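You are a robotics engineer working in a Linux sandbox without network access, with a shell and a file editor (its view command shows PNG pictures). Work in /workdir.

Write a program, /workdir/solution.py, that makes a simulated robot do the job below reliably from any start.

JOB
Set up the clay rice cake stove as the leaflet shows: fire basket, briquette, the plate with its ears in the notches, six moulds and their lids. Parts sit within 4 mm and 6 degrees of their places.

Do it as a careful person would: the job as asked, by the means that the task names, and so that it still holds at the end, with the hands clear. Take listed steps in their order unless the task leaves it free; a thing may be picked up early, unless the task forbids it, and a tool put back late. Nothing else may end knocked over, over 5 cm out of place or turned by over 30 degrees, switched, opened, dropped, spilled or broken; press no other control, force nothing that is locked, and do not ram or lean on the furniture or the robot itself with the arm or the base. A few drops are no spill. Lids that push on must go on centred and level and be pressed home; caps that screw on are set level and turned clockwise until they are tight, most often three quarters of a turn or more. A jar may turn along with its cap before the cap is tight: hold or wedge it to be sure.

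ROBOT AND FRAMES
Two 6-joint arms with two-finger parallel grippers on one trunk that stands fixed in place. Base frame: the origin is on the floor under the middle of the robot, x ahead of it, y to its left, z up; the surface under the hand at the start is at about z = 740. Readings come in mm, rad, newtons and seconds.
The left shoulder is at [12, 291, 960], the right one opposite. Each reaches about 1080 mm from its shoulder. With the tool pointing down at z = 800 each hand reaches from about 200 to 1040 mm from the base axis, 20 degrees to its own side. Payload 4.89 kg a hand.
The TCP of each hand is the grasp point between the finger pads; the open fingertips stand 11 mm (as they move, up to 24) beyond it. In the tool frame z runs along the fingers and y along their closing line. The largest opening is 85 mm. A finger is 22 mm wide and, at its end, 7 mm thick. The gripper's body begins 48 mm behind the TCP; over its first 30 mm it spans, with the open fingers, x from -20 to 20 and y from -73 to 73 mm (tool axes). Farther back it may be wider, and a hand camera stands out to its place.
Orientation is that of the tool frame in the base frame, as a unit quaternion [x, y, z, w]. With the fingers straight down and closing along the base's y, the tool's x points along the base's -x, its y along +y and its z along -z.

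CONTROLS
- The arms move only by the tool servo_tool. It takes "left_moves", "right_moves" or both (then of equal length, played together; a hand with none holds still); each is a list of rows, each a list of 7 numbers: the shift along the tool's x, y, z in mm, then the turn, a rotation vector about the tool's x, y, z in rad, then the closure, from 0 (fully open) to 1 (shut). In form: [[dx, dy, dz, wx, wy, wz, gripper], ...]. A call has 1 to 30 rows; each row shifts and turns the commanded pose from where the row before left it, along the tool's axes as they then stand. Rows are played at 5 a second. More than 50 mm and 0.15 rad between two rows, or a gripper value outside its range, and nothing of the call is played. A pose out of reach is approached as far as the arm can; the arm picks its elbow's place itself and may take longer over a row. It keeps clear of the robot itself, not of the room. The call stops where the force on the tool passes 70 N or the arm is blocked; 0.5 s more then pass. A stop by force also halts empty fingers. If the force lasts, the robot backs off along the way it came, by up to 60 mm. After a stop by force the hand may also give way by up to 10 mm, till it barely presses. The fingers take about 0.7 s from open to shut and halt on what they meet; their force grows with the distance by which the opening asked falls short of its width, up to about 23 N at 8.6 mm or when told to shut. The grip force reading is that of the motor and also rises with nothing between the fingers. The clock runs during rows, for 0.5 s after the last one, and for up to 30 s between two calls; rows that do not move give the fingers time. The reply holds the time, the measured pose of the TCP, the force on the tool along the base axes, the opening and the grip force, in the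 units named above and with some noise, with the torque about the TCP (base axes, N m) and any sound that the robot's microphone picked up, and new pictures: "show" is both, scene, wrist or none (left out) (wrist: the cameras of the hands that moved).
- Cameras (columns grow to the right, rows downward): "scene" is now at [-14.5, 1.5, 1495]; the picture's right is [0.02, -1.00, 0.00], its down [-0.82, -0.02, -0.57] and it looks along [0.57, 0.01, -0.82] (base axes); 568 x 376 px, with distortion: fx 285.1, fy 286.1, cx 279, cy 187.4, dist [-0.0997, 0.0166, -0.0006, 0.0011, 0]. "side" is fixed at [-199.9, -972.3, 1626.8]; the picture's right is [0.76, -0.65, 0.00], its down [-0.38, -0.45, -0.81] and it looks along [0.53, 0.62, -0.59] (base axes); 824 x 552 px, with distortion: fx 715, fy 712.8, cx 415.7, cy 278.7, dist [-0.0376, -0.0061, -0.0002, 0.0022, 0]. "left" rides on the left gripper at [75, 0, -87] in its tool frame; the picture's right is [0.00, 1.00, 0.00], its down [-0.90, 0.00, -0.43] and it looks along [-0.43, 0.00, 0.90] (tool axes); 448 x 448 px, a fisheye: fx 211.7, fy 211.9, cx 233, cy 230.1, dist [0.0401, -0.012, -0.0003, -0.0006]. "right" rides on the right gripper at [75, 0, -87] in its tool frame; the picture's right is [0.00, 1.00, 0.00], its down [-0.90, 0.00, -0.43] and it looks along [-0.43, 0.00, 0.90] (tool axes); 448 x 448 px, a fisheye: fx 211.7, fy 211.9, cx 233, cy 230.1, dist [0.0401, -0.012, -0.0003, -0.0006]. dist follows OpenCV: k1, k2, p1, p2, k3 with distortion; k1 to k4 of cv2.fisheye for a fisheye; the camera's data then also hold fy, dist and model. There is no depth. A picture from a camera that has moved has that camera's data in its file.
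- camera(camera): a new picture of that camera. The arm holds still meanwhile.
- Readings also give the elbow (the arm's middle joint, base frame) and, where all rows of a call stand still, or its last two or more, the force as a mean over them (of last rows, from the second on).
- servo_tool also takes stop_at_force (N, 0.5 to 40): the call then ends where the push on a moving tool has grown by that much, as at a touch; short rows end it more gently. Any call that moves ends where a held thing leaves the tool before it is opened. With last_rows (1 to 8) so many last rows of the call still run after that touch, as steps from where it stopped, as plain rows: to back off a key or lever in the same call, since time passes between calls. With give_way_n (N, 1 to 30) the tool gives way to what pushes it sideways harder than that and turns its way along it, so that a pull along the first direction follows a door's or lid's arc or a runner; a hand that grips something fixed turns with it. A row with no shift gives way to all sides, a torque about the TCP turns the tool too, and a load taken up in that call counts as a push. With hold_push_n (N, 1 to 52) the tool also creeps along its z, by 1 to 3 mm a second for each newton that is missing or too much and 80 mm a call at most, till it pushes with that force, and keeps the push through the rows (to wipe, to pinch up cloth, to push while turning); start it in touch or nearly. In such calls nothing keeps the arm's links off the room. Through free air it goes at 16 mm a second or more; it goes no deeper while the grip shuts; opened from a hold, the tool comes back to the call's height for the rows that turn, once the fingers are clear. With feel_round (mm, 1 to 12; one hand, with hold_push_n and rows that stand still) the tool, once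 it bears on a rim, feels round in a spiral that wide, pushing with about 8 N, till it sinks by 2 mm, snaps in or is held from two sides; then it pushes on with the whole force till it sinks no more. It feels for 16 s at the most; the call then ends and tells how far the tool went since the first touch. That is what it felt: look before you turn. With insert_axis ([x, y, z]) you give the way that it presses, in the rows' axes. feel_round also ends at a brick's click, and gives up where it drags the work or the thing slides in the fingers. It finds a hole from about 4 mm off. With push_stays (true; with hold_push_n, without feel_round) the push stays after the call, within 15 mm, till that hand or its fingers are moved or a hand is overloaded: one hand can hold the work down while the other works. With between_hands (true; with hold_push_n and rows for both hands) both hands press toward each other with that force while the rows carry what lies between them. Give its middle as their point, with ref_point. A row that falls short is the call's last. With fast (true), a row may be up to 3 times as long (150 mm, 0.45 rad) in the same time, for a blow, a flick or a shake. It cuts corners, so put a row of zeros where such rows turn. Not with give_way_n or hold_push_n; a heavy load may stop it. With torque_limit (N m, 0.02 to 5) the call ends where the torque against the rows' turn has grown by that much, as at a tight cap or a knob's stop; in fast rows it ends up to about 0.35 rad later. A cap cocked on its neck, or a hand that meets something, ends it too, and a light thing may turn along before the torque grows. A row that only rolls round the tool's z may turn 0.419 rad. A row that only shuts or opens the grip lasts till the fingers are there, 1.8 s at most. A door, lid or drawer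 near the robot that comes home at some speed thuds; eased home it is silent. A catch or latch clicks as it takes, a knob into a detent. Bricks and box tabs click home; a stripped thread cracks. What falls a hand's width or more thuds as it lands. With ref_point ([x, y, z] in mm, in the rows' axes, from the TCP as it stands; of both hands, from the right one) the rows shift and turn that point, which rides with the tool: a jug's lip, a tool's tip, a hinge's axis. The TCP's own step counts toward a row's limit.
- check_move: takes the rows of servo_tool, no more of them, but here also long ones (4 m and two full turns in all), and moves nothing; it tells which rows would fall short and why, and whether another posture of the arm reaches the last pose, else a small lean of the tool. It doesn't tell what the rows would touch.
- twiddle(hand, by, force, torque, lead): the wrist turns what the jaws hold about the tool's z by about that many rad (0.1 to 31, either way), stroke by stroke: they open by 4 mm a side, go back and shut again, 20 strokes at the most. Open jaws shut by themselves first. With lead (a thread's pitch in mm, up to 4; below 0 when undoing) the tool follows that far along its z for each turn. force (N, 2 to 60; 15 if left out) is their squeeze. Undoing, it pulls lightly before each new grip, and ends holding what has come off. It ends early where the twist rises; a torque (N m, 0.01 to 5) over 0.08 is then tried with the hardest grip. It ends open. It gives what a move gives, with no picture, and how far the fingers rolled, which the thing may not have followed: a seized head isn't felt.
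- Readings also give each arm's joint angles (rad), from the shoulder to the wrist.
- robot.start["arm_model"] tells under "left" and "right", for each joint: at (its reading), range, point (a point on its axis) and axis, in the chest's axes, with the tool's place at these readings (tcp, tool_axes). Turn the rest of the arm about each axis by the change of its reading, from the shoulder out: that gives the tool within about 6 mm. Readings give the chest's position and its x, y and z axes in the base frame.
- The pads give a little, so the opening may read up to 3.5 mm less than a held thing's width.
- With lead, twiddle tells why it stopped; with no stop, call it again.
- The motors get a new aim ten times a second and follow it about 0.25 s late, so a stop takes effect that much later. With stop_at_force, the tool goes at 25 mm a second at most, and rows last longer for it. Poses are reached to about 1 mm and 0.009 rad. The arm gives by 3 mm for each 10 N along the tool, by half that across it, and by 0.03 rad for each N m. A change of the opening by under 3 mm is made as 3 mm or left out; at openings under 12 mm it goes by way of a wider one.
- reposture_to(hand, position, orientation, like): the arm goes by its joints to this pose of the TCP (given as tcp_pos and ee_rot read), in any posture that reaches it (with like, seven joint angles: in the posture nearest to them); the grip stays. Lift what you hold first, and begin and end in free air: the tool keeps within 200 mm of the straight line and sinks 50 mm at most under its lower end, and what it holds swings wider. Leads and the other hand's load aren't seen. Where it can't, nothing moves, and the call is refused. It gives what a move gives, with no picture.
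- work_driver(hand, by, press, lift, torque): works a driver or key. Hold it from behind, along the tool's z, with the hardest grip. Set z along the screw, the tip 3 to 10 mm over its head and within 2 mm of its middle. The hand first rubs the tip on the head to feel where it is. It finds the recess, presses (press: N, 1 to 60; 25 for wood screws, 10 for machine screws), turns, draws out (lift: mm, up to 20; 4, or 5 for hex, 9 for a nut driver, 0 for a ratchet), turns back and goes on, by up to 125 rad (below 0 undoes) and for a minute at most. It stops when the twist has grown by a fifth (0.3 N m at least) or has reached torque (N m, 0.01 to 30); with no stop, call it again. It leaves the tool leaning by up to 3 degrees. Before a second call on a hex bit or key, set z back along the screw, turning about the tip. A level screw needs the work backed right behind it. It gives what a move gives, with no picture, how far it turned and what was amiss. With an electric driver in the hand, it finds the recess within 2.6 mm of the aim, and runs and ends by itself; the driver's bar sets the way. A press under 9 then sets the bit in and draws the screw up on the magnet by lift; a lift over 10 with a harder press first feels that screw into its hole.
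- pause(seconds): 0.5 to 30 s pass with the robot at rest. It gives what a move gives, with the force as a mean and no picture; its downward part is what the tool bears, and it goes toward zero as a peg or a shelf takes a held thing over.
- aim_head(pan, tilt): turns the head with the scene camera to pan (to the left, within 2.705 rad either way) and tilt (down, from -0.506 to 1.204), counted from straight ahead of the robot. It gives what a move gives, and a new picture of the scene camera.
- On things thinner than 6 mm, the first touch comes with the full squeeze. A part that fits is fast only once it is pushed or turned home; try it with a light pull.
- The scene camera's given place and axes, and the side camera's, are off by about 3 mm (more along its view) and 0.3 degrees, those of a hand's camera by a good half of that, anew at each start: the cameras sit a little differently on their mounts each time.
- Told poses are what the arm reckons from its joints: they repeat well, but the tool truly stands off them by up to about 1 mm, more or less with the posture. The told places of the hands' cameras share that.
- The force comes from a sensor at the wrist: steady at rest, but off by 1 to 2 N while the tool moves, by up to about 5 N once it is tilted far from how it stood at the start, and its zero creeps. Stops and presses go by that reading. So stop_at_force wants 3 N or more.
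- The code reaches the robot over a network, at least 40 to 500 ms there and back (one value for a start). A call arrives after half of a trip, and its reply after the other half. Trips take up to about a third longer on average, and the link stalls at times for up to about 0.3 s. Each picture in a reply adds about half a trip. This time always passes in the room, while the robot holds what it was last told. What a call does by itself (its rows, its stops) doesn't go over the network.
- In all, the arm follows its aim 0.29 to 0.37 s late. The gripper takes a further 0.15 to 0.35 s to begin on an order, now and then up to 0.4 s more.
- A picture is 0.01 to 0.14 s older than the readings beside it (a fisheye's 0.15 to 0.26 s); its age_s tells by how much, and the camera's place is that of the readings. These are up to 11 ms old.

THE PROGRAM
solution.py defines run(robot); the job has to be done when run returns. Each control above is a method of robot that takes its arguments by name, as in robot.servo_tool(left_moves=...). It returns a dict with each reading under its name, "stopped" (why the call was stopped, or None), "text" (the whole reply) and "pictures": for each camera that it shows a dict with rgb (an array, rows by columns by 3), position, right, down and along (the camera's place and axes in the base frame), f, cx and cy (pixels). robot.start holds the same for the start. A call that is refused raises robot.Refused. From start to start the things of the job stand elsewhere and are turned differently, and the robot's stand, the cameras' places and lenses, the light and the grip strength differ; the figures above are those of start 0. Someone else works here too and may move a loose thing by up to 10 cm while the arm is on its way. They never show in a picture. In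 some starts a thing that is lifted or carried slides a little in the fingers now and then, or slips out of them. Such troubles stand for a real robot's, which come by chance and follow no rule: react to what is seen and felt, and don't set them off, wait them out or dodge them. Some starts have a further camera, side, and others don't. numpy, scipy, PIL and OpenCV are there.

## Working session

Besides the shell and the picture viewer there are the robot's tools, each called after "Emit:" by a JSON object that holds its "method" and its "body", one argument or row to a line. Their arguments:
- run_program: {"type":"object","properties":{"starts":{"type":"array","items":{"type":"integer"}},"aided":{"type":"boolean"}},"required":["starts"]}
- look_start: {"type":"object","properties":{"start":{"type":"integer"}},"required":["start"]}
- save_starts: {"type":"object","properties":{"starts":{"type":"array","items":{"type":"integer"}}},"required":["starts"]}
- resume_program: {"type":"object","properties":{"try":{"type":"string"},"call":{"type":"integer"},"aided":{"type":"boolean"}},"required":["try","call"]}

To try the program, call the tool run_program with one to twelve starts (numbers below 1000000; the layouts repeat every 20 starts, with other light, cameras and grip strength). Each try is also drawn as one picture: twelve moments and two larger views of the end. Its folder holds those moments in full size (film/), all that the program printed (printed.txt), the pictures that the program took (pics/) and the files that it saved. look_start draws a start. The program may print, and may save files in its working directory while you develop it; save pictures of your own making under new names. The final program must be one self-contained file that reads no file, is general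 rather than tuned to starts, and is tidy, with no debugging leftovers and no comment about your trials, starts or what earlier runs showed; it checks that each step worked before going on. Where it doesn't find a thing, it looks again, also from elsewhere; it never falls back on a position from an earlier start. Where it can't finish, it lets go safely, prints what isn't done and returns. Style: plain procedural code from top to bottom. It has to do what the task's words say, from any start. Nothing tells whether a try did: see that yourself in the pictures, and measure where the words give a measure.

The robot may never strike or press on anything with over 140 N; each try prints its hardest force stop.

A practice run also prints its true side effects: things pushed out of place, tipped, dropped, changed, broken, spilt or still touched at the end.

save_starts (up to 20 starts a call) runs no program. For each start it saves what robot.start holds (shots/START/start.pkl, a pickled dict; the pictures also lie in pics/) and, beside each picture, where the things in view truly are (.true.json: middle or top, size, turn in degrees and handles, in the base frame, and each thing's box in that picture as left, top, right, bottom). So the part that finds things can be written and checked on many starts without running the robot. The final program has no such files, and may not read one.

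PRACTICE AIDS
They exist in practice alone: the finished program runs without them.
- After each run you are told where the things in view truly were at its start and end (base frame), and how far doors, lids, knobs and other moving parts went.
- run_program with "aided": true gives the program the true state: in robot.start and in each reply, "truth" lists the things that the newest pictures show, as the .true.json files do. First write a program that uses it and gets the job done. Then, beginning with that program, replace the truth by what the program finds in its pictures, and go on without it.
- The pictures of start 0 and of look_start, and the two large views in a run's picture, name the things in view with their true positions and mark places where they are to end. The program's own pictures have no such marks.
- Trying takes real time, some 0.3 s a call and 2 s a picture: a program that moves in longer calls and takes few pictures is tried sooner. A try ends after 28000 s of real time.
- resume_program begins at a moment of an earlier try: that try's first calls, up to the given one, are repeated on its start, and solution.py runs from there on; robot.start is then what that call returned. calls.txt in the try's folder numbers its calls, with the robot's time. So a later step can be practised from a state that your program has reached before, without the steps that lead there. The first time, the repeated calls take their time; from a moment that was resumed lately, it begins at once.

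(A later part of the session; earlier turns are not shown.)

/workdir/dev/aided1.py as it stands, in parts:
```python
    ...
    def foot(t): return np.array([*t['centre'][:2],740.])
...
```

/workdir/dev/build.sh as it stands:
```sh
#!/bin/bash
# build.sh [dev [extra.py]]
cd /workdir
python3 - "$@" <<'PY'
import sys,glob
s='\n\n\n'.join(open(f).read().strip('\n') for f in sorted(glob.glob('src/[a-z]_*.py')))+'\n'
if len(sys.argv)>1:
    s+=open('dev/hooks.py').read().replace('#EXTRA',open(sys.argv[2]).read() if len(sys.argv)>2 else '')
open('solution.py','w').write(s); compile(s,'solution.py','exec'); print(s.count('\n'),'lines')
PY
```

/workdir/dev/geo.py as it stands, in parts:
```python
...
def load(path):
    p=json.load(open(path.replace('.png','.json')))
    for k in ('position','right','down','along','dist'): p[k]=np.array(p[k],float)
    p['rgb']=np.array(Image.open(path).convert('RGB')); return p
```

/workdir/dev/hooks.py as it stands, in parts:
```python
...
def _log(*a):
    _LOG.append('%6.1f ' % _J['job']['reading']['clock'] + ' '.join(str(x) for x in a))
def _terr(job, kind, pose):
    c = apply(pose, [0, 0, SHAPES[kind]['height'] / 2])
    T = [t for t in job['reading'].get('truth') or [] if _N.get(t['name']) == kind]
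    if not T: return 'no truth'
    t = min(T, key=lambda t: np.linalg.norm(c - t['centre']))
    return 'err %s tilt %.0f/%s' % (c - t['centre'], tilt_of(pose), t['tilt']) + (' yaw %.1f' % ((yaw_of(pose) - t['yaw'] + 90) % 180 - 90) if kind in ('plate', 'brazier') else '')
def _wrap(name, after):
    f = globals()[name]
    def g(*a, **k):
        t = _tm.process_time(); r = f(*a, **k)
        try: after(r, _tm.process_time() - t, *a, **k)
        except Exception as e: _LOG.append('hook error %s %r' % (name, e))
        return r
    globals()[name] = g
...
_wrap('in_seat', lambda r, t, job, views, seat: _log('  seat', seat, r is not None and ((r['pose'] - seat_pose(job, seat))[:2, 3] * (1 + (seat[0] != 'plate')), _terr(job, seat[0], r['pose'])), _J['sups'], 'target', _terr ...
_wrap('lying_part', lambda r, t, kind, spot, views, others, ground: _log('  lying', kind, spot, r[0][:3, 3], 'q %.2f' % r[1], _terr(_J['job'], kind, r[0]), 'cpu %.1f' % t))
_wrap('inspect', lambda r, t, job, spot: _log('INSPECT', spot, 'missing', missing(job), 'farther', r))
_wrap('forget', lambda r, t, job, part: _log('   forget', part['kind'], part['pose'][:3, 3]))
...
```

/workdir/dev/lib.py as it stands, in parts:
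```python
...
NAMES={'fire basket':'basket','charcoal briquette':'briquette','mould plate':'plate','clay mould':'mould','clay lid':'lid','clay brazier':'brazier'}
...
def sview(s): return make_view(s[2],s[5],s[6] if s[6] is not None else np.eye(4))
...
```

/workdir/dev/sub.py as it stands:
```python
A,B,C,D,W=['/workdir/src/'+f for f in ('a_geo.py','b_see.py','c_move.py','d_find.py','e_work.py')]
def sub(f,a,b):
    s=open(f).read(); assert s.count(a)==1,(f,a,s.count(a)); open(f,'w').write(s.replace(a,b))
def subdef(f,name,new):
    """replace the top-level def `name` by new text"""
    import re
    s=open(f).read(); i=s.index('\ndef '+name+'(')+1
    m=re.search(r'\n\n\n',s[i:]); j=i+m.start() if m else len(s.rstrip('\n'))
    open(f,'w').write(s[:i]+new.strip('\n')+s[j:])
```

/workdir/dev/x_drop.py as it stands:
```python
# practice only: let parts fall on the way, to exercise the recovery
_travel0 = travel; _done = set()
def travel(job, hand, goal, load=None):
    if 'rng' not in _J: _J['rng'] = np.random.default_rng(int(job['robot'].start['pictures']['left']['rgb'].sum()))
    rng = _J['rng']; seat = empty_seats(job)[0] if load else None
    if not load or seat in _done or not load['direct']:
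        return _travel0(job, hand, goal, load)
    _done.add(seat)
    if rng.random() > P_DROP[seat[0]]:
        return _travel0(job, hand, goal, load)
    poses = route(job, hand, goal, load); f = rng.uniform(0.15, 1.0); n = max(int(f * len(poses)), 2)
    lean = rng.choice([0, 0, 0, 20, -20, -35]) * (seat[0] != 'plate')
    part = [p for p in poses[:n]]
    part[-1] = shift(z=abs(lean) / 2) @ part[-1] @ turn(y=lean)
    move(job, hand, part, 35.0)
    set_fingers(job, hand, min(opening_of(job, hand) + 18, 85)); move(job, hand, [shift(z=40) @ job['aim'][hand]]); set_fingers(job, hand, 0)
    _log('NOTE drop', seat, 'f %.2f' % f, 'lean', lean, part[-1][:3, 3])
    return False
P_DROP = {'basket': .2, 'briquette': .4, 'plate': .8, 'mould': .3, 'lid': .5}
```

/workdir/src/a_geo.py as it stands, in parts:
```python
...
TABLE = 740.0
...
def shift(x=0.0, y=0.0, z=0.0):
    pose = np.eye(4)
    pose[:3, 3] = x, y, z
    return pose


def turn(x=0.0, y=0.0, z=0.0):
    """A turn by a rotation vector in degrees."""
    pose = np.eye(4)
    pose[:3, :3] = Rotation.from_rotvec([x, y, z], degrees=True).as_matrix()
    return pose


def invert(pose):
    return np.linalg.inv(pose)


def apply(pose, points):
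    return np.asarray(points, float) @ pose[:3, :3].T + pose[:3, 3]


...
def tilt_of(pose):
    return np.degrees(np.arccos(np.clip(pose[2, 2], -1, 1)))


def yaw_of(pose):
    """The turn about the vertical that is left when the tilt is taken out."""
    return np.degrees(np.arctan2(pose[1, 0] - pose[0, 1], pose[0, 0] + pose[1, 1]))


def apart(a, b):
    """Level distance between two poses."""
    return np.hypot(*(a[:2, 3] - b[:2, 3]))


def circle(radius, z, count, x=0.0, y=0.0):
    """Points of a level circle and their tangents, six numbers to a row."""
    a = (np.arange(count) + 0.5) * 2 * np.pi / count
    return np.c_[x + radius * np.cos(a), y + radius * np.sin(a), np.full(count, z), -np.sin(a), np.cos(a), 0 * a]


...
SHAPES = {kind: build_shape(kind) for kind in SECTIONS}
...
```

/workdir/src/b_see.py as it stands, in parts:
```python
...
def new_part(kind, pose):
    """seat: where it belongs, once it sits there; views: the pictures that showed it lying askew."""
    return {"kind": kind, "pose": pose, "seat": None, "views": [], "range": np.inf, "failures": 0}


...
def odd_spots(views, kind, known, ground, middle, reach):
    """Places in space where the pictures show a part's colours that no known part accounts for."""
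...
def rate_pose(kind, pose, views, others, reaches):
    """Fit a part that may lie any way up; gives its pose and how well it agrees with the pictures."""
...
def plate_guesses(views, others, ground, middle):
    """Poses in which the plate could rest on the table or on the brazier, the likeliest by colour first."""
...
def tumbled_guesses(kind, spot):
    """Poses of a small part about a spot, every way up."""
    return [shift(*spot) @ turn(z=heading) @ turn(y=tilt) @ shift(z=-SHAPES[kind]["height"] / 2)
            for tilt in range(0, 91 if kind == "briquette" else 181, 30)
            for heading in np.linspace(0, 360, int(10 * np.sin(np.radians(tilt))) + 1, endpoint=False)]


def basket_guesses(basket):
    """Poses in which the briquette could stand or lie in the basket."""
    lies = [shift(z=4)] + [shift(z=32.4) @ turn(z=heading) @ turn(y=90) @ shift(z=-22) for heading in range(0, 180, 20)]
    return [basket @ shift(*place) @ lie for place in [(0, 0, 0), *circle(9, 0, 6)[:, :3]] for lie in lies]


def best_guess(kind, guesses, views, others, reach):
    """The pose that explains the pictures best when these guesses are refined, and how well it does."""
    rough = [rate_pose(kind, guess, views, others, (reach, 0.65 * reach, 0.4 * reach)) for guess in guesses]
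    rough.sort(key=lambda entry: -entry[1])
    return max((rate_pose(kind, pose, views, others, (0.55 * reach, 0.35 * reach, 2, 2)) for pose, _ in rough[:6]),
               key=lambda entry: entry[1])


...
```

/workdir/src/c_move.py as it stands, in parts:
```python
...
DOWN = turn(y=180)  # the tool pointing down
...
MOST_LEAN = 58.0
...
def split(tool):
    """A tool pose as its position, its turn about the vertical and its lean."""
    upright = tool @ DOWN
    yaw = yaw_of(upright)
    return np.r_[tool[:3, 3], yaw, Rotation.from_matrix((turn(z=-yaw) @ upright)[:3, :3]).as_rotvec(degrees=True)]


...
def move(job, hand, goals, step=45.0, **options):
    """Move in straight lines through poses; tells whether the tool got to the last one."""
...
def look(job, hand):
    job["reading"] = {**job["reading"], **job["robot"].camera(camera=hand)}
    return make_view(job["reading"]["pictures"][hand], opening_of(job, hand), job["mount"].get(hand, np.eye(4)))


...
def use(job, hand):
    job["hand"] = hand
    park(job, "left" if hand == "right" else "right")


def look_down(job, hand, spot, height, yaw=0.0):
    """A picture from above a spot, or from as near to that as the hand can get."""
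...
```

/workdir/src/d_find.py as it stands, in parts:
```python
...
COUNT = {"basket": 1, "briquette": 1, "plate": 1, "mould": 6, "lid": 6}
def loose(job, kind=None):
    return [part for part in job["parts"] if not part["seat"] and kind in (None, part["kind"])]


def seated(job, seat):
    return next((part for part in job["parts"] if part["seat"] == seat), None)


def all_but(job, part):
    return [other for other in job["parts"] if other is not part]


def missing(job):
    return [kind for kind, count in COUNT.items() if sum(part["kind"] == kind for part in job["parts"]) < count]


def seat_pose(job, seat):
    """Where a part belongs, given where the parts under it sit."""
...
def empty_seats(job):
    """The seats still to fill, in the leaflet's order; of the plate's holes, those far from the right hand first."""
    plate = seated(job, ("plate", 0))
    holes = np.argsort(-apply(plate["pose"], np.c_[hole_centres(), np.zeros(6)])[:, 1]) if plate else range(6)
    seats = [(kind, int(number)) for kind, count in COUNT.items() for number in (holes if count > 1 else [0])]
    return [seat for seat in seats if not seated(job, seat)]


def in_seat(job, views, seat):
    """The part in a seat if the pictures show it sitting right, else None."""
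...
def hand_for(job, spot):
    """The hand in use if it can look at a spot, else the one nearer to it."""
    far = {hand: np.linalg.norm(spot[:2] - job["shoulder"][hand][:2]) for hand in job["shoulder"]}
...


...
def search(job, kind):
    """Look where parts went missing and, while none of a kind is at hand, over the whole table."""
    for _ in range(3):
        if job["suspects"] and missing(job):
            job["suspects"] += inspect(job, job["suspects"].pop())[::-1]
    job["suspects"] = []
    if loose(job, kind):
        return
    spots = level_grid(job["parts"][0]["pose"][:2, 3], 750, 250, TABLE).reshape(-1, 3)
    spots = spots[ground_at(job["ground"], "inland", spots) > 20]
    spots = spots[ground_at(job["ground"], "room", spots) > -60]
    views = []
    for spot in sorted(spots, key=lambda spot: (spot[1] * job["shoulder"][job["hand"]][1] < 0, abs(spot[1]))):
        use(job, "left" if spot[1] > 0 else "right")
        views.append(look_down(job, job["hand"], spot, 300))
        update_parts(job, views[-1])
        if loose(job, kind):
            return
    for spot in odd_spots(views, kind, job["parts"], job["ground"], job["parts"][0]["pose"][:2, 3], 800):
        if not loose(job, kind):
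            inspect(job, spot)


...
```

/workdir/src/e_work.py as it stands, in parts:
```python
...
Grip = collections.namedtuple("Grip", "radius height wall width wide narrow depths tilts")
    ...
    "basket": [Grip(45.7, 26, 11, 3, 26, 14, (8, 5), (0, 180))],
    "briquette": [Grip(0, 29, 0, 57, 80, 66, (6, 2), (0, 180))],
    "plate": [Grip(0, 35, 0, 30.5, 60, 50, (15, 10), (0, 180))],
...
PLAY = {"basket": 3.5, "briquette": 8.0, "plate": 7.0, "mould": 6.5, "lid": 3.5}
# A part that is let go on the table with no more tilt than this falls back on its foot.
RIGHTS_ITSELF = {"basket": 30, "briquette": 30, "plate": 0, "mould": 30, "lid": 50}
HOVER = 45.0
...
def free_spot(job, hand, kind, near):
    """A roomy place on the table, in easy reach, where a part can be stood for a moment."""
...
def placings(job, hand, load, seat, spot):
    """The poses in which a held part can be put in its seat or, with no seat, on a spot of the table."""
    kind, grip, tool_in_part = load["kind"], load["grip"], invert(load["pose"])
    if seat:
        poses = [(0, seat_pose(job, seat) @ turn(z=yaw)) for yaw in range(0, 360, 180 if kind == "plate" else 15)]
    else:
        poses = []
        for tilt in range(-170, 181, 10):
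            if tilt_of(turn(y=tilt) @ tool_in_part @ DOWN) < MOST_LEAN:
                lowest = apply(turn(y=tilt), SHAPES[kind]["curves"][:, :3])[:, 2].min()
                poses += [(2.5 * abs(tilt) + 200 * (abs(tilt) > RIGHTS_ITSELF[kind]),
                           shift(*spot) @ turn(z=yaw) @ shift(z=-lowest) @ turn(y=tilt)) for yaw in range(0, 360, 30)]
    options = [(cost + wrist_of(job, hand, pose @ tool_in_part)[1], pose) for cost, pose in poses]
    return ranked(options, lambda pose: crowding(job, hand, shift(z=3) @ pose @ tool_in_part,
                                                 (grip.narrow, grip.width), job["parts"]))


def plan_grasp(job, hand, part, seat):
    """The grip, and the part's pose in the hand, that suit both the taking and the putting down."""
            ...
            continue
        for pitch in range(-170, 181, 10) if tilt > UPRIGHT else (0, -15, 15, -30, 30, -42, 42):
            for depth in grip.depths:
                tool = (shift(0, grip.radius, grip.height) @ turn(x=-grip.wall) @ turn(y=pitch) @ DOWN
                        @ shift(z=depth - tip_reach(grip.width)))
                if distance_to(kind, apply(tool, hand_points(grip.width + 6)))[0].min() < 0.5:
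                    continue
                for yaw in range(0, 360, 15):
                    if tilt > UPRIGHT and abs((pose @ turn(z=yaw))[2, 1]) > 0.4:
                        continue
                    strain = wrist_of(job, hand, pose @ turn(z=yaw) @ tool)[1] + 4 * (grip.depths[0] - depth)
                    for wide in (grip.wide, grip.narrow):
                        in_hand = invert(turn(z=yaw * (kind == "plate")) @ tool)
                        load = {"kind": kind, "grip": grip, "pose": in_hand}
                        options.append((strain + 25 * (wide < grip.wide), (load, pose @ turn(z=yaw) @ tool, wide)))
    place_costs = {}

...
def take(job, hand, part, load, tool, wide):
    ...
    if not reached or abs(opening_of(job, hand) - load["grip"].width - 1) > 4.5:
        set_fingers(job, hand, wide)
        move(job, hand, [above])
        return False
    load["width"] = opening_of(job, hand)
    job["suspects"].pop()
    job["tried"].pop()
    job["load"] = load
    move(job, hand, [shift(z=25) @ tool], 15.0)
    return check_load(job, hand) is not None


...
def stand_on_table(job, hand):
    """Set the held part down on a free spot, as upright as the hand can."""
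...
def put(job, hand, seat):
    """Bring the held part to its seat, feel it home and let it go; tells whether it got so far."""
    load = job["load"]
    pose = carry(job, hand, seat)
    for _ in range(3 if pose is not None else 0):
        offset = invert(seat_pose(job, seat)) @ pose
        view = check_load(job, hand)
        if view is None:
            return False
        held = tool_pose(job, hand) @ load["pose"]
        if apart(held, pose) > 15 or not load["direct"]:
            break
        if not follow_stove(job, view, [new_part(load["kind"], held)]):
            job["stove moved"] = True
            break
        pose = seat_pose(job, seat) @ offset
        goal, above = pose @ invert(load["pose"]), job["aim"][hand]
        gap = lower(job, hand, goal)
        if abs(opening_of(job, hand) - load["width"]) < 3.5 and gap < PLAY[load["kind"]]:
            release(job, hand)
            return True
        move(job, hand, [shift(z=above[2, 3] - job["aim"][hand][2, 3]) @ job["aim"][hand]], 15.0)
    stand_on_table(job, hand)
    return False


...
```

```bash
cd /workdir/dev && cat > p8.py <<'EOF'
from sub import *
subdef(D,'inspect','''def find_near(job, kind, views, spot):
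    """List a missing part if the pictures show it near a spot, any way up; gives places farther off worth a look."""
    known, basket = job["parts"], seated(job, ("basket", 0))
    found, farther = [(None, 0)], []
    if kind == "plate":
        found.append(best_guess(kind, plate_guesses(views, known, job["ground"], spot), views, known, 14))
    else:
        for place in odd_spots(views, kind, known, job["ground"], spot, 300):
            if np.linalg.norm((place - spot)[:2]) < 170:
                found.append(best_guess(kind, tumbled_guesses(kind, place), views, known, 14))
            else:
                farther.append(place)
    if kind == "briquette" and basket and apart(basket["pose"], shift(*spot)) < 130:
        pose, quality = best_guess(kind, basket_guesses(basket["pose"]), views, known, 6)
        found.append((pose, quality - 0.25))  # the basket's own edges lend some support to any guess
    pose, quality = max(found, key=lambda entry: entry[1])
    if quality > 0.3:
        standing = tilt_of(pose) < 8 and pose[2, 3] < TABLE + 4
        part = new_part(kind, shift(*pose[:2, 3], TABLE) @ turn(z=yaw_of(pose) * (kind == "plate")) if standing else pose)
        if not standing or apart(pose, known[0]["pose"]) < 170:
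            part["views"] = views
        known.append(part)
    return farther


def inspect(job, spot):
    """Look at a spot from several sides and list the missing parts near it; gives places farther off worth a look."""
    hand, brazier = hand_for(job, spot), job["parts"][0]["pose"]
    use(job, hand)
    out = apart(shift(*spot), brazier)
    height = 250 if "plate" in missing(job) else 200 if out < 130 else 150
    views = [look_down(job, hand, spot + offset, height) for offset in circle(65, 0, 3)[:, :3]]
    if 70 < out < 200 and height < 250:  # a part may hide under the brazier's overhang
        outward = (spot - brazier[:3, 3]) * 240 / out
        views += [look_down(job, hand, brazier[:3, 3] + apply(turn(z=yaw), outward), 130) for yaw in (-22, 22)]
    for kind, count in COUNT.items():
        for part in loose(job, kind)[count - sum(bool(seated(job, (kind, n))) for n in range(count)):]:
            job["parts"] = all_but(job, part)
    for part in loose(job):
        if apart(part["pose"], shift(*spot)) < 150:
            pose, quality = rate_pose(part["kind"], part["pose"], views, all_but(job, part), (4, 2, 2))
            if quality < 0.3 or np.linalg.norm((pose - part["pose"])[:3, 3]) > 8:
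                job["parts"] = all_but(job, part)
    for seat in empty_seats(job):
        if seat[0] == empty_seats(job)[0][0] and seat[0] in missing(job) and out < 130:
            job["parts"] += filter(None, [in_seat(job, views[:3], seat)])
    farther = []
    for kind in missing(job):
        for _ in range(COUNT[kind]):
            count = len(job["parts"])
            places = find_near(job, kind, views, spot)
            if len(job["parts"]) == count or kind not in missing(job):
                break
        farther += places * (kind in missing(job))
    return farther''')
sub(D,'''    for spot in odd_spots(views, kind, job["parts"], job["ground"], job["parts"][0]["pose"][:2, 3], 800):
        if not loose(job, kind):
''','''    middle = job["parts"][0]["pose"][:3, 3]
    for spot in odd_spots(views, kind, job["parts"], job["ground"], middle, 800) + [*middle + circle(110, 0, 5)[:, :3]]:
        if not loose(job, kind):
''')
sub(W,'''    "briquette": [Grip(0, 29, 0, 57, 80, 66, (6, 2), (0, 180))],''','''    "briquette": [Grip(0, 29, 0, 57, 80, 66, (6, 2), (0, 180)), Grip(0, 22, 90, 44, 66, 56, (-4, -12), (65, 115))],''')
sub(W,'''abs((pose @ turn(z=yaw))[2, 1]) > 0.4''','''abs((pose @ turn(z=yaw) @ tool)[2, 1]) > 0.4''')
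sub(W,'''        for tilt in range(-170, 181, 10):
            if tilt_of(turn(y=tilt) @ tool_in_part @ DOWN) < MOST_LEAN:
                lowest = apply(turn(y=tilt), SHAPES[kind]["curves"][:, :3])[:, 2].min()
                poses += [(2.5 * abs(tilt) + 200 * (abs(tilt) > RIGHTS_ITSELF[kind]),
                           shift(*spot) @ turn(z=yaw) @ shift(z=-lowest) @ turn(y=tilt)) for yaw in range(0, 360, 30)]
''','''        for lie in [turn(y=tilt) for tilt in range(-170, 181, 10)] + [turn(x=90), turn(x=-90)]:
            if tilt_of(lie @ tool_in_part @ DOWN) < MOST_LEAN:
                cost = 2.5 * tilt_of(lie) + 200 * (tilt_of(lie) > RIGHTS_ITSELF[kind])
                lowest = apply(lie, SHAPES[kind]["curves"][:, :3])[:, 2].min()
                poses += [(cost, shift(*spot) @ turn(z=yaw) @ shift(z=-lowest) @ lie) for yaw in range(0, 360, 30)]
''')
sub(W,'''with no more tilt than this falls back on its foot.
RIGHTS_ITSELF = {"basket": 30, "briquette": 30, "plate": 0, "mould": 30, "lid": 50}''','''with less tilt than this falls back on its foot.
RIGHTS_ITSELF = {"basket": 35, "briquette": 35, "plate": 5, "mould": 35, "lid": 55}''')
sub(W,'''    move(job, hand, [shift(z=25) @ tool], 15.0)
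''','''    overhung = pose[2, 3] < TABLE + 40 and 80 < apart(pose, job["parts"][0]["pose"]) < 126 + SHAPES[kind]["radius"]
    move(job, hand, [tool @ shift(z=-60) if overhung else shift(z=25) @ tool], 15.0)
''')
sub(W,'''@ job["aim"][hand]], 15.0)
    stand_on_table(job, hand)''','''@ job["aim"][hand]], 15.0)
    job["suspects"].append(seat_pose(job, seat)[:3, 3])
    stand_on_table(job, hand)''')
EOF
python3 p8.py
python3 - <<'EOF'
s=open('/workdir/dev/hooks.py').read()
import re
a=s.index("_wrap('lying_part'"); b=s.index('\n',a)
s=s[:a]+"_wrap('best_guess', lambda r, t, kind, guesses, views, *a: _log('  lying', kind, guesses[0][:3, 3], r[0][:3, 3], 'q %.2f' % r[1], _terr(_J['job'], kind, r[0]), 'cpu %.1f' % t))\n_wrap('find_near', lambda r, t, job, kind, views, spot: _J.update(nv=len(views)))"+s[b:]
s=s.replace("_log('INSPECT', spot, 'missing', missing(job), 'farther', r))","_log('INSPECT', spot, 'views', _J.pop('nv', 3), 'missing', missing(job), 'farther', len(r)))")
open('/workdir/dev/hooks.py','w').write(s)
EOF
cat > t38.py <<'EOF'
from lib import *
np.set_printoptions(precision=0,suppress=True,linewidth=200)
class R:
    def check_move(self,**k): return {'text':'every row is in reach'}
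st=pickle.load(open('../shots/0/start.pkl','rb'))
sh={h:np.add(st['chest position'],st['arm_model'][h]['point'][0]) for h in ('left','right')}
E=pickle.load(open('insp.pkl','rb'))
for e in E:
    if e['tag'] not in sys.argv[1:]: continue
    k=NAMES[e['truth']['name']]; V=[sview(s) for s in e['shots']]; s=e['shots'][-1]
    job={'robot':R(),'parts':e['parts'],'shoulder':sh,'aim':{h:s[4] for h in sh},'opening':{h:76 for h in sh},'reading':{h+'_opening':85 for h in sh},'headroom':35,'ground':e['ground'],'tried':[]}
    n=len(job['parts']); find_near(job,k,V,e['spot']); assert len(job['parts'])>n; part=job['parts'][-1]
    h='right' if k in('mould','lid') else 'left'; t=time.process_time()
    plan=plan_grasp(job,h,part,[x for x in empty_seats(job) if x[0]==k][0])
    print(e['tag'],k,part['pose'][:3,3],round(tilt_of(part['pose'])),plan and (plan[0]['grip'],split(plan[1]),plan[2],plan[0]['direct']),'cpu %.1f'%(time.process_time()-t))
    if plan:
        rest=dict(job,parts=job['parts'][:-1]); c,P=placings(rest,h,plan[0],None,free_spot(rest,h,k,part['pose'][:3,3]))[0]; print('     table',round(c),round(tilt_of(P)),split(P@invert(plan[0]['pose'])))
EOF
python3 t38.py "014_start42 261" "014_start42 306" "014_start42 364" "014_start42 391" "014_start38 160" "014_start38 325" "014_start38 1868"
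```

```text
014_start38 160 briquette [615. 143. 787.] 1 (Grip(radius=0, height=29, wall=0, width=57, wide=80, narrow=66, depths=(6, 2), tilts=(0, 180)), array([615., 144., 833.,   9.,  -1.,  -1.,   0.]), 80, np.True_) cpu 1.2
     table 0 0 [415. 363. 786.   0.   0.  -0.   0.]
014_start38 325 mould [619. 182. 854.] 1 (Grip(radius=0, height=23.5, wall=0, width=57.5, wide=76, narrow=66, depths=(6, 3, 1), tilts=(0, 160)), array([619., 181., 894.,  60.,   1.,  -1.,  -0.]), 76, np.True_) cpu 1.6
     table 0 0 [399. -18. 780.   0.   0.  -0.   0.]
014_start38 1868 mould [625.  44. 854.] 0 (Grip(radius=0, height=23.5, wall=0, width=57.5, wide=76, narrow=66, depths=(6, 3, 1), tilts=(0, 160)), array([625.,  44., 891., -30.,   0.,  -0.,   0.]), 76, np.True_) cpu 2.4
     table 1 0 [ 725. -276.  777.    0.    0.   -0.    0.]
014_start42 261 briquette [588.  -2. 815.] 89 (Grip(radius=0, height=29, wall=0, width=57, wide=80, narrow=66, depths=(6, 2), tilts=(0, 180)), array([613., -21., 832., -37.,  -0.,   9.,  -0.]), 80, np.False_) cpu 4.4
     table 90 30 [429. 259. 790.  30.   0. -50.   0.]
014_start42 306 briquette [595.  16. 816.] 89 (Grip(radius=0, height=29, wall=0, width=57, wide=80, narrow=66, depths=(6, 2), tilts=(0, 180)), array([613., -20., 830., -63.,  -0.,  39.,  -0.]), 66, np.False_) cpu 5.0
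     table 17 0 [403. 229. 780.  30.   0. -50.   0.]
014_start42 364 briquette [597.  20. 817.] 89 (Grip(radius=0, height=29, wall=0, width=57, wide=80, narrow=66, depths=(6, 2), tilts=(0, 180)), array([610., -18., 831., -71.,  -0.,  39.,  -0.]), 66, np.False_) cpu 5.1
     table 17 0 [406. 233. 780.  30.   0. -50.   0.]
014_start42 391 briquette [607. -22. 820.] 94 (Grip(radius=0, height=29, wall=0, width=57, wide=80, narrow=66, depths=(6, 2), tilts=(0, 180)), array([611.,   2., 834.,  81.,  -0., -16.,   0.]), 80, np.False_) cpu 1.1
     table 365 60 [438. 264. 790.  30.  -0. -50.  -0.]
```

```bash
cd /workdir; dev/build.sh dev dev/x_drop.py
```

```text
1570 lines
```

Emit:
{"method": "run_program", "body": {
  "starts": [38,40,42,44,45,46,47,48],
  "aided": true
}}

```text
start 38: the program ran to its end; ended at 1243 s after 644 calls; force stops 0; side effects: none; picture: runs/015_start38/film.png
truly, at the start (base frame, mm): fire basket middle [406.0, 424.0, 757.0], turned 29.0 degrees; charcoal briquette middle [414.0, 168.0, 762.0], turned -128.0 degrees; mould plate middle [624.0, 503.0, 765.0], turned 178.0 degrees; clay mould middle [631.0, -362.0, 755.0], turned -164.0 degrees; clay lid middle [487.0, -60.0, 757.0], turned -101.0 degrees; clay mould middle [705.0, -42.0, 755.0], turned -26.0 degrees; clay lid middle [579.0, -50.0, 757.0], turned -3.0 degrees; clay mould middle [800.0, -272.0, 755.0], turned -165.0 degrees; clay lid middle [595.0, -168.0, 757.0], turned -126.0 degrees; clay mould middle [408.0, -79.0, 755.0], turned 91.0 degrees; clay lid middle [364.0, 74.0, 757.0], turned 175.0 degrees; clay mould middle [692.0, -182.0, 755.0], turned 60.0 degrees; clay lid middle [376.0, -227.0, 757.0], turned -95.0 degrees; clay mould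 middle [477.0, -284.0, 755.0], turned -136.0 degrees; clay lid middle [470.0, -165.0, 757.0], turned 174.0 degrees; clay brazier middle [607.0, 140.0, 799.0], turned -90.0 degrees
truly, at the end (base frame, mm): fire basket middle [610.0, 141.0, 801.0], turned 16.0 degrees; charcoal briquette middle [607.0, 140.0, 810.0], turned 179.0 degrees; mould plate middle [607.0, 140.0, 868.0], turned 90.0 degrees; clay mould middle [571.0, 78.0, 851.0], turned -87.0 degrees; clay lid middle [572.0, 203.0, 877.0], turned -102.0 degrees; clay mould middle [571.0, 202.0, 851.0], turned -177.0 degrees; clay lid middle [571.0, 79.0, 877.0], turned -75.0 degrees; clay mould middle [645.0, 77.0, 851.0], turned 173.0 degrees; clay lid middle [536.0, 139.0, 877.0], turned -132.0 degrees; clay mould middle [643.0, 202.0, 851.0], turned 155.0 degrees; clay lid middle [643.0, 202.0, 877.0], turned 169.0 degrees; clay mould middle [535.0, 140.0, 851.0], turned 89.0 degrees; clay lid middle [643.0, 77.0, 877.0], turned -72.0 degrees; clay mould middle [681.0, 140.0, 851.0], turned -148.0 degrees; clay lid middle [680.0, 140.0, 877.0], turned 33.0 degrees; bottom bearing middle [447.0, -530.0, 751.0], turned -90.0 degrees
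The briquette has slipped out of the hand; looking for it.
The mould has slipped out of the hand; looking for it.
The mould has slipped out of the hand; looking for it.
The mould has slipped out of the hand; looking for it.
The mould has slipped out of the hand; looking for it.
The lid has slipped out of the hand; looking for it.
The lid has slipped out of the hand; looking for it.
The lid has slipped out of the hand; looking for it.
The lid has slipped out of the hand; looking for it.
The lid has slipped out of the hand; looking for it.
The lid has slipped out of the hand; looking for it.
The stove is set up.

start 40: the program ran to its end; ended at 1106 s after 500 calls; force stops 0; side effects: bc lid1 was dropped, not set down; bc cup4 was dropped, not set down; bc cup5 was dropped, not set down; picture: runs/015_start40/film.png
truly, at the start (base frame, mm): fire basket middle [378.0, 242.0, 757.0], turned -103.0 degrees; charcoal briquette middle [383.0, 62.0, 762.0], turned 4.0 degrees; mould plate middle [577.0, 322.0, 765.0], turned -89.0 degrees; clay mould middle [673.0, -140.0, 755.0], turned -42.0 degrees; clay lid middle [463.0, -154.0, 757.0], turned -112.0 degrees; clay mould middle [650.0, -242.0, 755.0], turned -85.0 degrees; clay lid middle [592.0, -335.0, 757.0], turned 75.0 degrees; clay mould middle [698.0, -401.0, 755.0], turned 21.0 degrees; clay lid middle [518.0, -420.0, 757.0], turned 179.0 degrees; clay mould middle [569.0, -150.0, 755.0], turned -78.0 degrees; clay lid middle [347.0, -42.0, 757.0], turned 73.0 degrees; clay mould middle [573.0, -229.0, 755.0], turned -90.0 degrees; clay lid middle [412.0, -270.0, 757.0], turned 94.0 degrees; clay mould middle [433.0, -407.0, 755.0], turned 29.0 degrees; clay lid middle [362.0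, -182.0, 757.0], turned 177.0 degrees; clay brazier middle [557.0, 40.0, 799.0], turned -90.0 degrees
truly, at the end (base frame, mm): fire basket middle [557.0, 41.0, 801.0], turned -104.0 degrees; charcoal briquette middle [557.0, 40.0, 810.0], turned -26.0 degrees; mould plate middle [557.0, 40.0, 868.0], turned -90.0 degrees; clay mould middle [521.0, 102.0, 851.0], turned -94.0 degrees; clay lid middle [594.0, 103.0, 877.0], turned -46.0 degrees; clay mould middle [630.0, 40.0, 851.0], turned -101.0 degrees; clay lid middle [487.0, 38.0, 877.0], turned -1.0 degrees; clay mould middle [595.0, -22.0, 851.0], turned 108.0 degrees; clay lid middle [594.0, -22.0, 877.0], turned 178.0 degrees; clay mould middle [593.0, 104.0, 851.0], turned -107.0 degrees; clay lid middle [522.0, -22.0, 877.0], turned -27.0 degrees; clay mould middle [521.0, -21.0, 851.0], turned -159.0 degrees; clay lid middle [631.0, 40.0, 877.0], turned 68.0 degrees; clay mould middle [486.0, 39.0, 851.0], turned -145.0 degrees; clay lid middle [522.0, 102.0, 877.0], turned 176.0 degrees; bottom bearing middle [397.0, -630.0, 751.0], turned -90.0 degrees
The plate has slipped out of the hand; looking for it.
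The mould has slipped out of the hand; looking for it.
The mould has slipped out of the hand; looking for it.
The lid has slipped out of the hand; looking for it.
The lid has slipped out of the hand; looking for it.
The lid has slipped out of the hand; looking for it.
The lid has slipped out of the hand; looking for it.
The stove is set up.

start 42: the program ran to its end; ended at 1166 s after 531 calls; force stops 0; side effects: none; picture: runs/015_start42/film.png
truly, at the start (base frame, mm): fire basket middle [405.0, 89.0, 757.0], turned -96.0 degrees; charcoal briquette middle [480.0, 246.0, 762.0], turned 143.0 degrees; mould plate middle [687.0, 340.0, 765.0], turned -3.0 degrees; clay mould middle [682.0, -236.0, 755.0], turned -100.0 degrees; clay lid middle [495.0, -191.0, 757.0], turned -123.0 degrees; clay mould middle [793.0, -287.0, 755.0], turned 84.0 degrees; clay lid middle [593.0, -357.0, 757.0], turned 106.0 degrees; clay mould middle [500.0, -486.0, 755.0], turned -16.0 degrees; clay lid middle [503.0, -342.0, 757.0], turned -69.0 degrees; clay mould middle [599.0, -480.0, 755.0], turned 166.0 degrees; clay lid middle [406.0, -54.0, 757.0], turned -72.0 degrees; clay mould middle [710.0, -319.0, 755.0], turned 79.0 degrees; clay lid middle [383.0, -412.0, 757.0], turned -176.0 degrees; clay mould middle [595.0, -231.0, 755.0], turned -152.0 degrees; clay lid middle [397.0, -250.0, 757.0], turned -96.0 degrees; clay brazier middle [607.0, -10.0, 799.0], turned -90.0 degrees
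truly, at the end (base frame, mm): fire basket middle [608.0, -12.0, 801.0], turned -97.0 degrees; charcoal briquette middle [610.0, -11.0, 810.0], turned -93.0 degrees; mould plate middle [607.0, -9.0, 868.0], turned -90.0 degrees; clay mould middle [572.0, 53.0, 851.0], turned -130.0 degrees; clay lid middle [573.0, 54.0, 877.0], turned -123.0 degrees; clay mould middle [680.0, -8.0, 851.0], turned 39.0 degrees; clay lid middle [643.0, -71.0, 877.0], turned 130.0 degrees; clay mould middle [642.0, -69.0, 851.0], turned 52.0 degrees; clay lid middle [680.0, -8.0, 877.0], turned -150.0 degrees; clay mould middle [571.0, -70.0, 851.0], turned -5.0 degrees; clay lid middle [643.0, 54.0, 877.0], turned -72.0 degrees; clay mould middle [644.0, 54.0, 851.0], turned -117.0 degrees; clay lid middle [572.0, -70.0, 877.0], turned 169.0 degrees; clay mould middle [535.0, -7.0, 851.0], turned 112.0 degrees; clay lid middle [536.0, -7.0, 877.0], turned -82.0 degrees; bottom bearing middle [447.0, -680.0, 751.0], turned -90.0 degrees
The basket has slipped out of the hand; looking for it.
The briquette has slipped out of the hand; looking for it.
The plate has slipped out of the hand; looking for it.
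The mould has slipped out of the hand; looking for it.
The mould has slipped out of the hand; looking for it.
The mould has slipped out of the hand; looking for it.
The mould has slipped out of the hand; looking for it.
The lid has slipped out of the hand; looking for it.
The lid has slipped out of the hand; looking for it.
The lid has slipped out of the hand; looking for it.
The stove is set up.

start 44: the program ran to its end; ended at 706 s after 367 calls; force stops 0; side effects: none; picture: runs/015_start44/film.png
truly, at the start (base frame, mm): fire basket middle [320.0, 211.0, 757.0], turned 58.0 degrees; charcoal briquette middle [311.0, 61.0, 762.0], turned 122.0 degrees; mould plate middle [521.0, 284.0, 765.0], turned 93.0 degrees; clay mould middle [683.0, -293.0, 755.0], turned -155.0 degrees; clay lid middle [402.0, -182.0, 757.0], turned -86.0 degrees; clay mould middle [505.0, -196.0, 755.0], turned 17.0 degrees; clay lid middle [402.0, -263.0, 757.0], turned -170.0 degrees; clay mould middle [587.0, -490.0, 755.0], turned -116.0 degrees; clay lid middle [414.0, -358.0, 757.0], turned -99.0 degrees; clay mould middle [610.0, -192.0, 755.0], turned -37.0 degrees; clay lid middle [316.0, -89.0, 757.0], turned 177.0 degrees; clay mould middle [517.0, -342.0, 755.0], turned 116.0 degrees; clay lid middle [308.0, -220.0, 757.0], turned -67.0 degrees; clay mould middle [454.0, -450.0, 755.0], turned 161.0 degrees; clay lid middle [327.0, -360.0, 757.0], turned 68.0 degrees; clay brazier middle [507.0, -10.0, 799.0], turned -90.0 degrees
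truly, at the end (base frame, mm): fire basket middle [507.0, -9.0, 801.0], turned 90.0 degrees; charcoal briquette middle [506.0, -10.0, 810.0], turned 130.0 degrees; mould plate middle [507.0, -11.0, 868.0], turned 90.0 degrees; clay mould middle [435.0, -10.0, 851.0], turned -168.0 degrees; clay lid middle [544.0, 53.0, 877.0], turned -150.0 degrees; clay mould middle [471.0, 51.0, 851.0], turned -120.0 degrees; clay lid middle [580.0, -11.0, 877.0], turned 160.0 degrees; clay mould middle [471.0, -71.0, 851.0], turned -27.0 degrees; clay lid middle [472.0, -73.0, 877.0], turned -115.0 degrees; clay mould middle [543.0, 53.0, 851.0], turned -7.0 degrees; clay lid middle [472.0, 52.0, 877.0], turned 177.0 degrees; clay mould middle [580.0, -11.0, 851.0], turned 102.0 degrees; clay lid middle [436.0, -10.0, 877.0], turned -53.0 degrees; clay mould middle [544.0, -73.0, 851.0], turned 87.0 degrees; clay lid middle [543.0, -72.0, 877.0], turned 84.0 degrees; bottom bearing middle [347.0, -680.0, 751.0], turned -90.0 degrees
The briquette has slipped out of the hand; looking for it.
The plate has slipped out of the hand; looking for it.
The mould has slipped out of the hand; looking for it.
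The lid has slipped out of the hand; looking for it.
The lid has slipped out of the hand; looking for it.
The stove is set up.

start 45: the program ran to its end; ended at 962 s after 462 calls; force stops 0; side effects: none; picture: runs/015_start45/film.png
truly, at the start (base frame, mm): fire basket middle [368.0, 303.0, 757.0], turned -95.0 degrees; charcoal briquette middle [355.0, 127.0, 762.0], turned -173.0 degrees; mould plate middle [570.0, 397.0, 765.0], turned 97.0 degrees; clay mould middle [691.0, -91.0, 755.0], turned 86.0 degrees; clay lid middle [464.0, -89.0, 757.0], turned -102.0 degrees; clay mould middle [594.0, -121.0, 755.0], turned 6.0 degrees; clay lid middle [460.0, -180.0, 757.0], turned -64.0 degrees; clay mould middle [649.0, -304.0, 755.0], turned 44.0 degrees; clay lid middle [444.0, -320.0, 757.0], turned -33.0 degrees; clay mould middle [751.0, -261.0, 755.0], turned -2.0 degrees; clay lid middle [381.0, -67.0, 757.0], turned 168.0 degrees; clay mould middle [571.0, -208.0, 755.0], turned 138.0 degrees; clay lid middle [319.0, -259.0, 757.0], turned 84.0 degrees; clay mould middle [624.0, -411.0, 755.0], turned 140.0 degrees; clay lid middle [351.0, -154.0, 757.0], turned 102.0 degrees; clay brazier middle [557.0, 90.0, 799.0], turned -90.0 degrees
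truly, at the end (base frame, mm): fire basket middle [558.0, 89.0, 801.0], turned -98.0 degrees; charcoal briquette middle [557.0, 91.0, 810.0], turned 174.0 degrees; mould plate middle [557.0, 90.0, 868.0], turned 90.0 degrees; clay mould middle [521.0, 152.0, 851.0], turned 11.0 degrees; clay lid middle [522.0, 153.0, 877.0], turned -147.0 degrees; clay mould middle [485.0, 90.0, 851.0], turned -84.0 degrees; clay lid middle [594.0, 153.0, 877.0], turned -65.0 degrees; clay mould middle [521.0, 28.0, 851.0], turned 119.0 degrees; clay lid middle [593.0, 27.0, 877.0], turned 131.0 degrees; clay mould middle [631.0, 90.0, 851.0], turned -36.0 degrees; clay lid middle [486.0, 90.0, 877.0], turned 172.0 degrees; clay mould middle [593.0, 152.0, 851.0], turned 168.0 degrees; clay lid middle [521.0, 28.0, 877.0], turned 84.0 degrees; clay mould middle [592.0, 27.0, 851.0], turned 109.0 degrees; clay lid middle [631.0, 90.0, 877.0], turned 103.0 degrees; bottom bearing middle [397.0, -580.0, 751.0], turned -90.0 degrees
The briquette has slipped out of the hand; looking for it.
The plate has slipped out of the hand; looking for it.
The mould has slipped out of the hand; looking for it.
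The mould has slipped out of the hand; looking for it.
The lid has slipped out of the hand; looking for it.
The lid has slipped out of the hand; looking for it.
The stove is set up.

start 46: the program ran to its end; ended at 879 s after 449 calls; force stops 0; side effects: bc cup2 was dropped, not set down; bc lid5 was dropped, not set down; bc lid0 was dropped, not set down; bc lid1 was dropped, not set down; picture: runs/015_start46/film.png
truly, at the start (base frame, mm): fire basket middle [384.0, 161.0, 757.0], turned -99.0 degrees; charcoal briquette middle [407.0, 290.0, 762.0], turned -102.0 degrees; mould plate middle [590.0, 350.0, 765.0], turned -82.0 degrees; clay mould middle [632.0, -292.0, 755.0], turned 151.0 degrees; clay lid middle [458.0, -135.0, 757.0], turned -92.0 degrees; clay mould middle [815.0, -382.0, 755.0], turned -6.0 degrees; clay lid middle [422.0, -228.0, 757.0], turned -84.0 degrees; clay mould middle [600.0, -399.0, 755.0], turned -180.0 degrees; clay lid middle [418.0, -371.0, 757.0], turned 50.0 degrees; clay mould middle [577.0, -145.0, 755.0], turned -85.0 degrees; clay lid middle [362.0, -38.0, 757.0], turned -39.0 degrees; clay mould middle [538.0, -280.0, 755.0], turned 86.0 degrees; clay lid middle [380.0, -141.0, 757.0], turned -76.0 degrees; clay mould middle [683.0, -186.0, 755.0], turned 152.0 degrees; clay lid middle [343.0, -278.0, 757.0], turned 3.0 degrees; clay brazier middle [557.0, 40.0, 799.0], turned -90.0 degrees
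truly, at the end (base frame, mm): fire basket middle [557.0, 41.0, 801.0], turned -130.0 degrees; charcoal briquette middle [557.0, 40.0, 810.0], turned -148.0 degrees; mould plate middle [557.0, 40.0, 868.0], turned -90.0 degrees; clay mould middle [630.0, 42.0, 851.0], turned 122.0 degrees; clay lid middle [520.0, 103.0, 877.0], turned 32.0 degrees; clay mould middle [593.0, -22.0, 851.0], turned -79.0 degrees; clay lid middle [486.0, 41.0, 877.0], turned -138.0 degrees; clay mould middle [521.0, -21.0, 851.0], turned -99.0 degrees; clay lid middle [522.0, -21.0, 877.0], turned 49.0 degrees; clay mould middle [521.0, 102.0, 851.0], turned 125.0 degrees; clay lid middle [593.0, 103.0, 877.0], turned -33.0 degrees; clay mould middle [486.0, 40.0, 851.0], turned 117.0 degrees; clay lid middle [630.0, 41.0, 877.0], turned -76.0 degrees; clay mould middle [593.0, 103.0, 851.0], turned -178.0 degrees; clay lid middle [593.0, -21.0, 877.0], turned -7.0 degrees; bottom bearing middle [397.0, -630.0, 751.0], turned -90.0 degrees
The briquette has slipped out of the hand; looking for it.
The plate has slipped out of the hand; looking for it.
The mould has slipped out of the hand; looking for it.
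The mould has slipped out of the hand; looking for it.
The lid has slipped out of the hand; looking for it.
The lid has slipped out of the hand; looking for it.
The lid has slipped out of the hand; looking for it.
The lid has slipped out of the hand; looking for it.
The stove is set up.

start 47: the program ran to its end; ended at 986 s after 470 calls; force stops 0; side effects: none; picture: runs/015_start47/film.png
truly, at the start (base frame, mm): fire basket middle [330.0, 139.0, 757.0], turned 175.0 degrees; charcoal briquette middle [305.0, -56.0, 762.0], turned -145.0 degrees; mould plate middle [538.0, 262.0, 765.0], turned 83.0 degrees; clay mould middle [542.0, -327.0, 755.0], turned -177.0 degrees; clay lid middle [422.0, -236.0, 757.0], turned -89.0 degrees; clay mould middle [733.0, -302.0, 755.0], turned 111.0 degrees; clay lid middle [327.0, -444.0, 757.0], turned -65.0 degrees; clay mould middle [492.0, -521.0, 755.0], turned 22.0 degrees; clay lid middle [470.0, -415.0, 757.0], turned -107.0 degrees; clay mould middle [526.0, -238.0, 755.0], turned -112.0 degrees; clay lid middle [305.0, -159.0, 757.0], turned -109.0 degrees; clay mould middle [631.0, -259.0, 755.0], turned 34.0 degrees; clay lid middle [262.0, -258.0, 757.0], turned 37.0 degrees; clay mould middle [609.0, -436.0, 755.0], turned -23.0 degrees; clay lid middle [346.0, -245.0, 757.0], turned -1.0 degrees; clay brazier middle [507.0, -60.0, 799.0], turned -90.0 degrees
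truly, at the end (base frame, mm): fire basket middle [507.0, -59.0, 801.0], turned 179.0 degrees; charcoal briquette middle [506.0, -59.0, 810.0], turned 78.0 degrees; mould plate middle [507.0, -61.0, 868.0], turned 90.0 degrees; clay mould middle [579.0, -61.0, 851.0], turned 153.0 degrees; clay lid middle [544.0, 2.0, 877.0], turned -136.0 degrees; clay mould middle [435.0, -60.0, 851.0], turned 84.0 degrees; clay lid middle [472.0, -123.0, 877.0], turned -82.0 degrees; clay mould middle [471.0, -122.0, 851.0], turned -101.0 degrees; clay lid middle [544.0, -122.0, 877.0], turned -106.0 degrees; clay mould middle [471.0, 2.0, 851.0], turned 138.0 degrees; clay lid middle [471.0, 2.0, 877.0], turned -108.0 degrees; clay mould middle [543.0, 2.0, 851.0], turned 64.0 degrees; clay lid middle [435.0, -61.0, 877.0], turned -34.0 degrees; clay mould middle [543.0, -124.0, 851.0], turned -96.0 degrees; clay lid middle [579.0, -60.0, 877.0], turned -43.0 degrees; bottom bearing middle [347.0, -730.0, 751.0], turned -90.0 degrees
The briquette has slipped out of the hand; looking for it.
The plate has slipped out of the hand; looking for it.
The mould has slipped out of the hand; looking for it.
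The mould has slipped out of the hand; looking for it.
The lid has slipped out of the hand; looking for it.
The lid has slipped out of the hand; looking for it.
The lid has slipped out of the hand; looking for it.
The lid has slipped out of the hand; looking for it.
The stove is set up.

start 48: the program ran to its end; ended at 990 s after 427 calls; force stops 0; side effects: none; picture: runs/015_start48/film.png
truly, at the start (base frame, mm): fire basket middle [336.0, 293.0, 757.0], turned -177.0 degrees; charcoal briquette middle [310.0, 90.0, 762.0], turned 63.0 degrees; mould plate middle [532.0, 342.0, 765.0], turned 82.0 degrees; clay mould middle [647.0, -139.0, 755.0], turned -119.0 degrees; clay lid middle [411.0, -144.0, 757.0], turned -92.0 degrees; clay mould middle [592.0, -240.0, 755.0], turned -90.0 degrees; clay lid middle [511.0, -286.0, 757.0], turned 160.0 degrees; clay mould middle [493.0, -412.0, 755.0], turned 7.0 degrees; clay lid middle [380.0, -382.0, 757.0], turned 120.0 degrees; clay mould middle [329.0, -195.0, 755.0], turned 175.0 degrees; clay lid middle [326.0, -95.0, 757.0], turned -135.0 degrees; clay mould middle [673.0, -294.0, 755.0], turned 95.0 degrees; clay lid middle [407.0, -254.0, 757.0], turned 84.0 degrees; clay mould middle [591.0, -429.0, 755.0], turned -63.0 degrees; clay lid middle [285.0, -296.0, 757.0], turned -137.0 degrees; clay brazier middle [507.0, 40.0, 799.0], turned -90.0 degrees
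truly, at the end (base frame, mm): fire basket middle [507.0, 39.0, 801.0], turned -175.0 degrees; charcoal briquette middle [507.0, 39.0, 810.0], turned 152.0 degrees; mould plate middle [507.0, 41.0, 868.0], turned 90.0 degrees; clay mould middle [471.0, 104.0, 851.0], turned 180.0 degrees; clay lid middle [471.0, 104.0, 877.0], turned -90.0 degrees; clay mould middle [544.0, 103.0, 851.0], turned 58.0 degrees; clay lid middle [580.0, 40.0, 877.0], turned 150.0 degrees; clay mould middle [471.0, -20.0, 851.0], turned 82.0 degrees; clay lid middle [544.0, -22.0, 877.0], turned 155.0 degrees; clay mould middle [436.0, 43.0, 851.0], turned -154.0 degrees; clay lid middle [544.0, 103.0, 877.0], turned -135.0 degrees; clay mould middle [581.0, 42.0, 851.0], turned 79.0 degrees; clay lid middle [436.0, 42.0, 877.0], turned 98.0 degrees; clay mould middle [544.0, -21.0, 851.0], turned -93.0 degrees; clay lid middle [472.0, -22.0, 877.0], turned -122.0 degrees; bottom bearing middle [347.0, -630.0, 751.0], turned -90.0 degrees
The briquette has slipped out of the hand; looking for it.
The plate has slipped out of the hand; looking for it.
The mould has slipped out of the hand; looking for it.
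The mould has slipped out of the hand; looking for it.
The lid has slipped out of the hand; looking for it.
The lid has slipped out of the hand; looking for it.
The lid has slipped out of the hand; looking for it.
The stove is set up.
```

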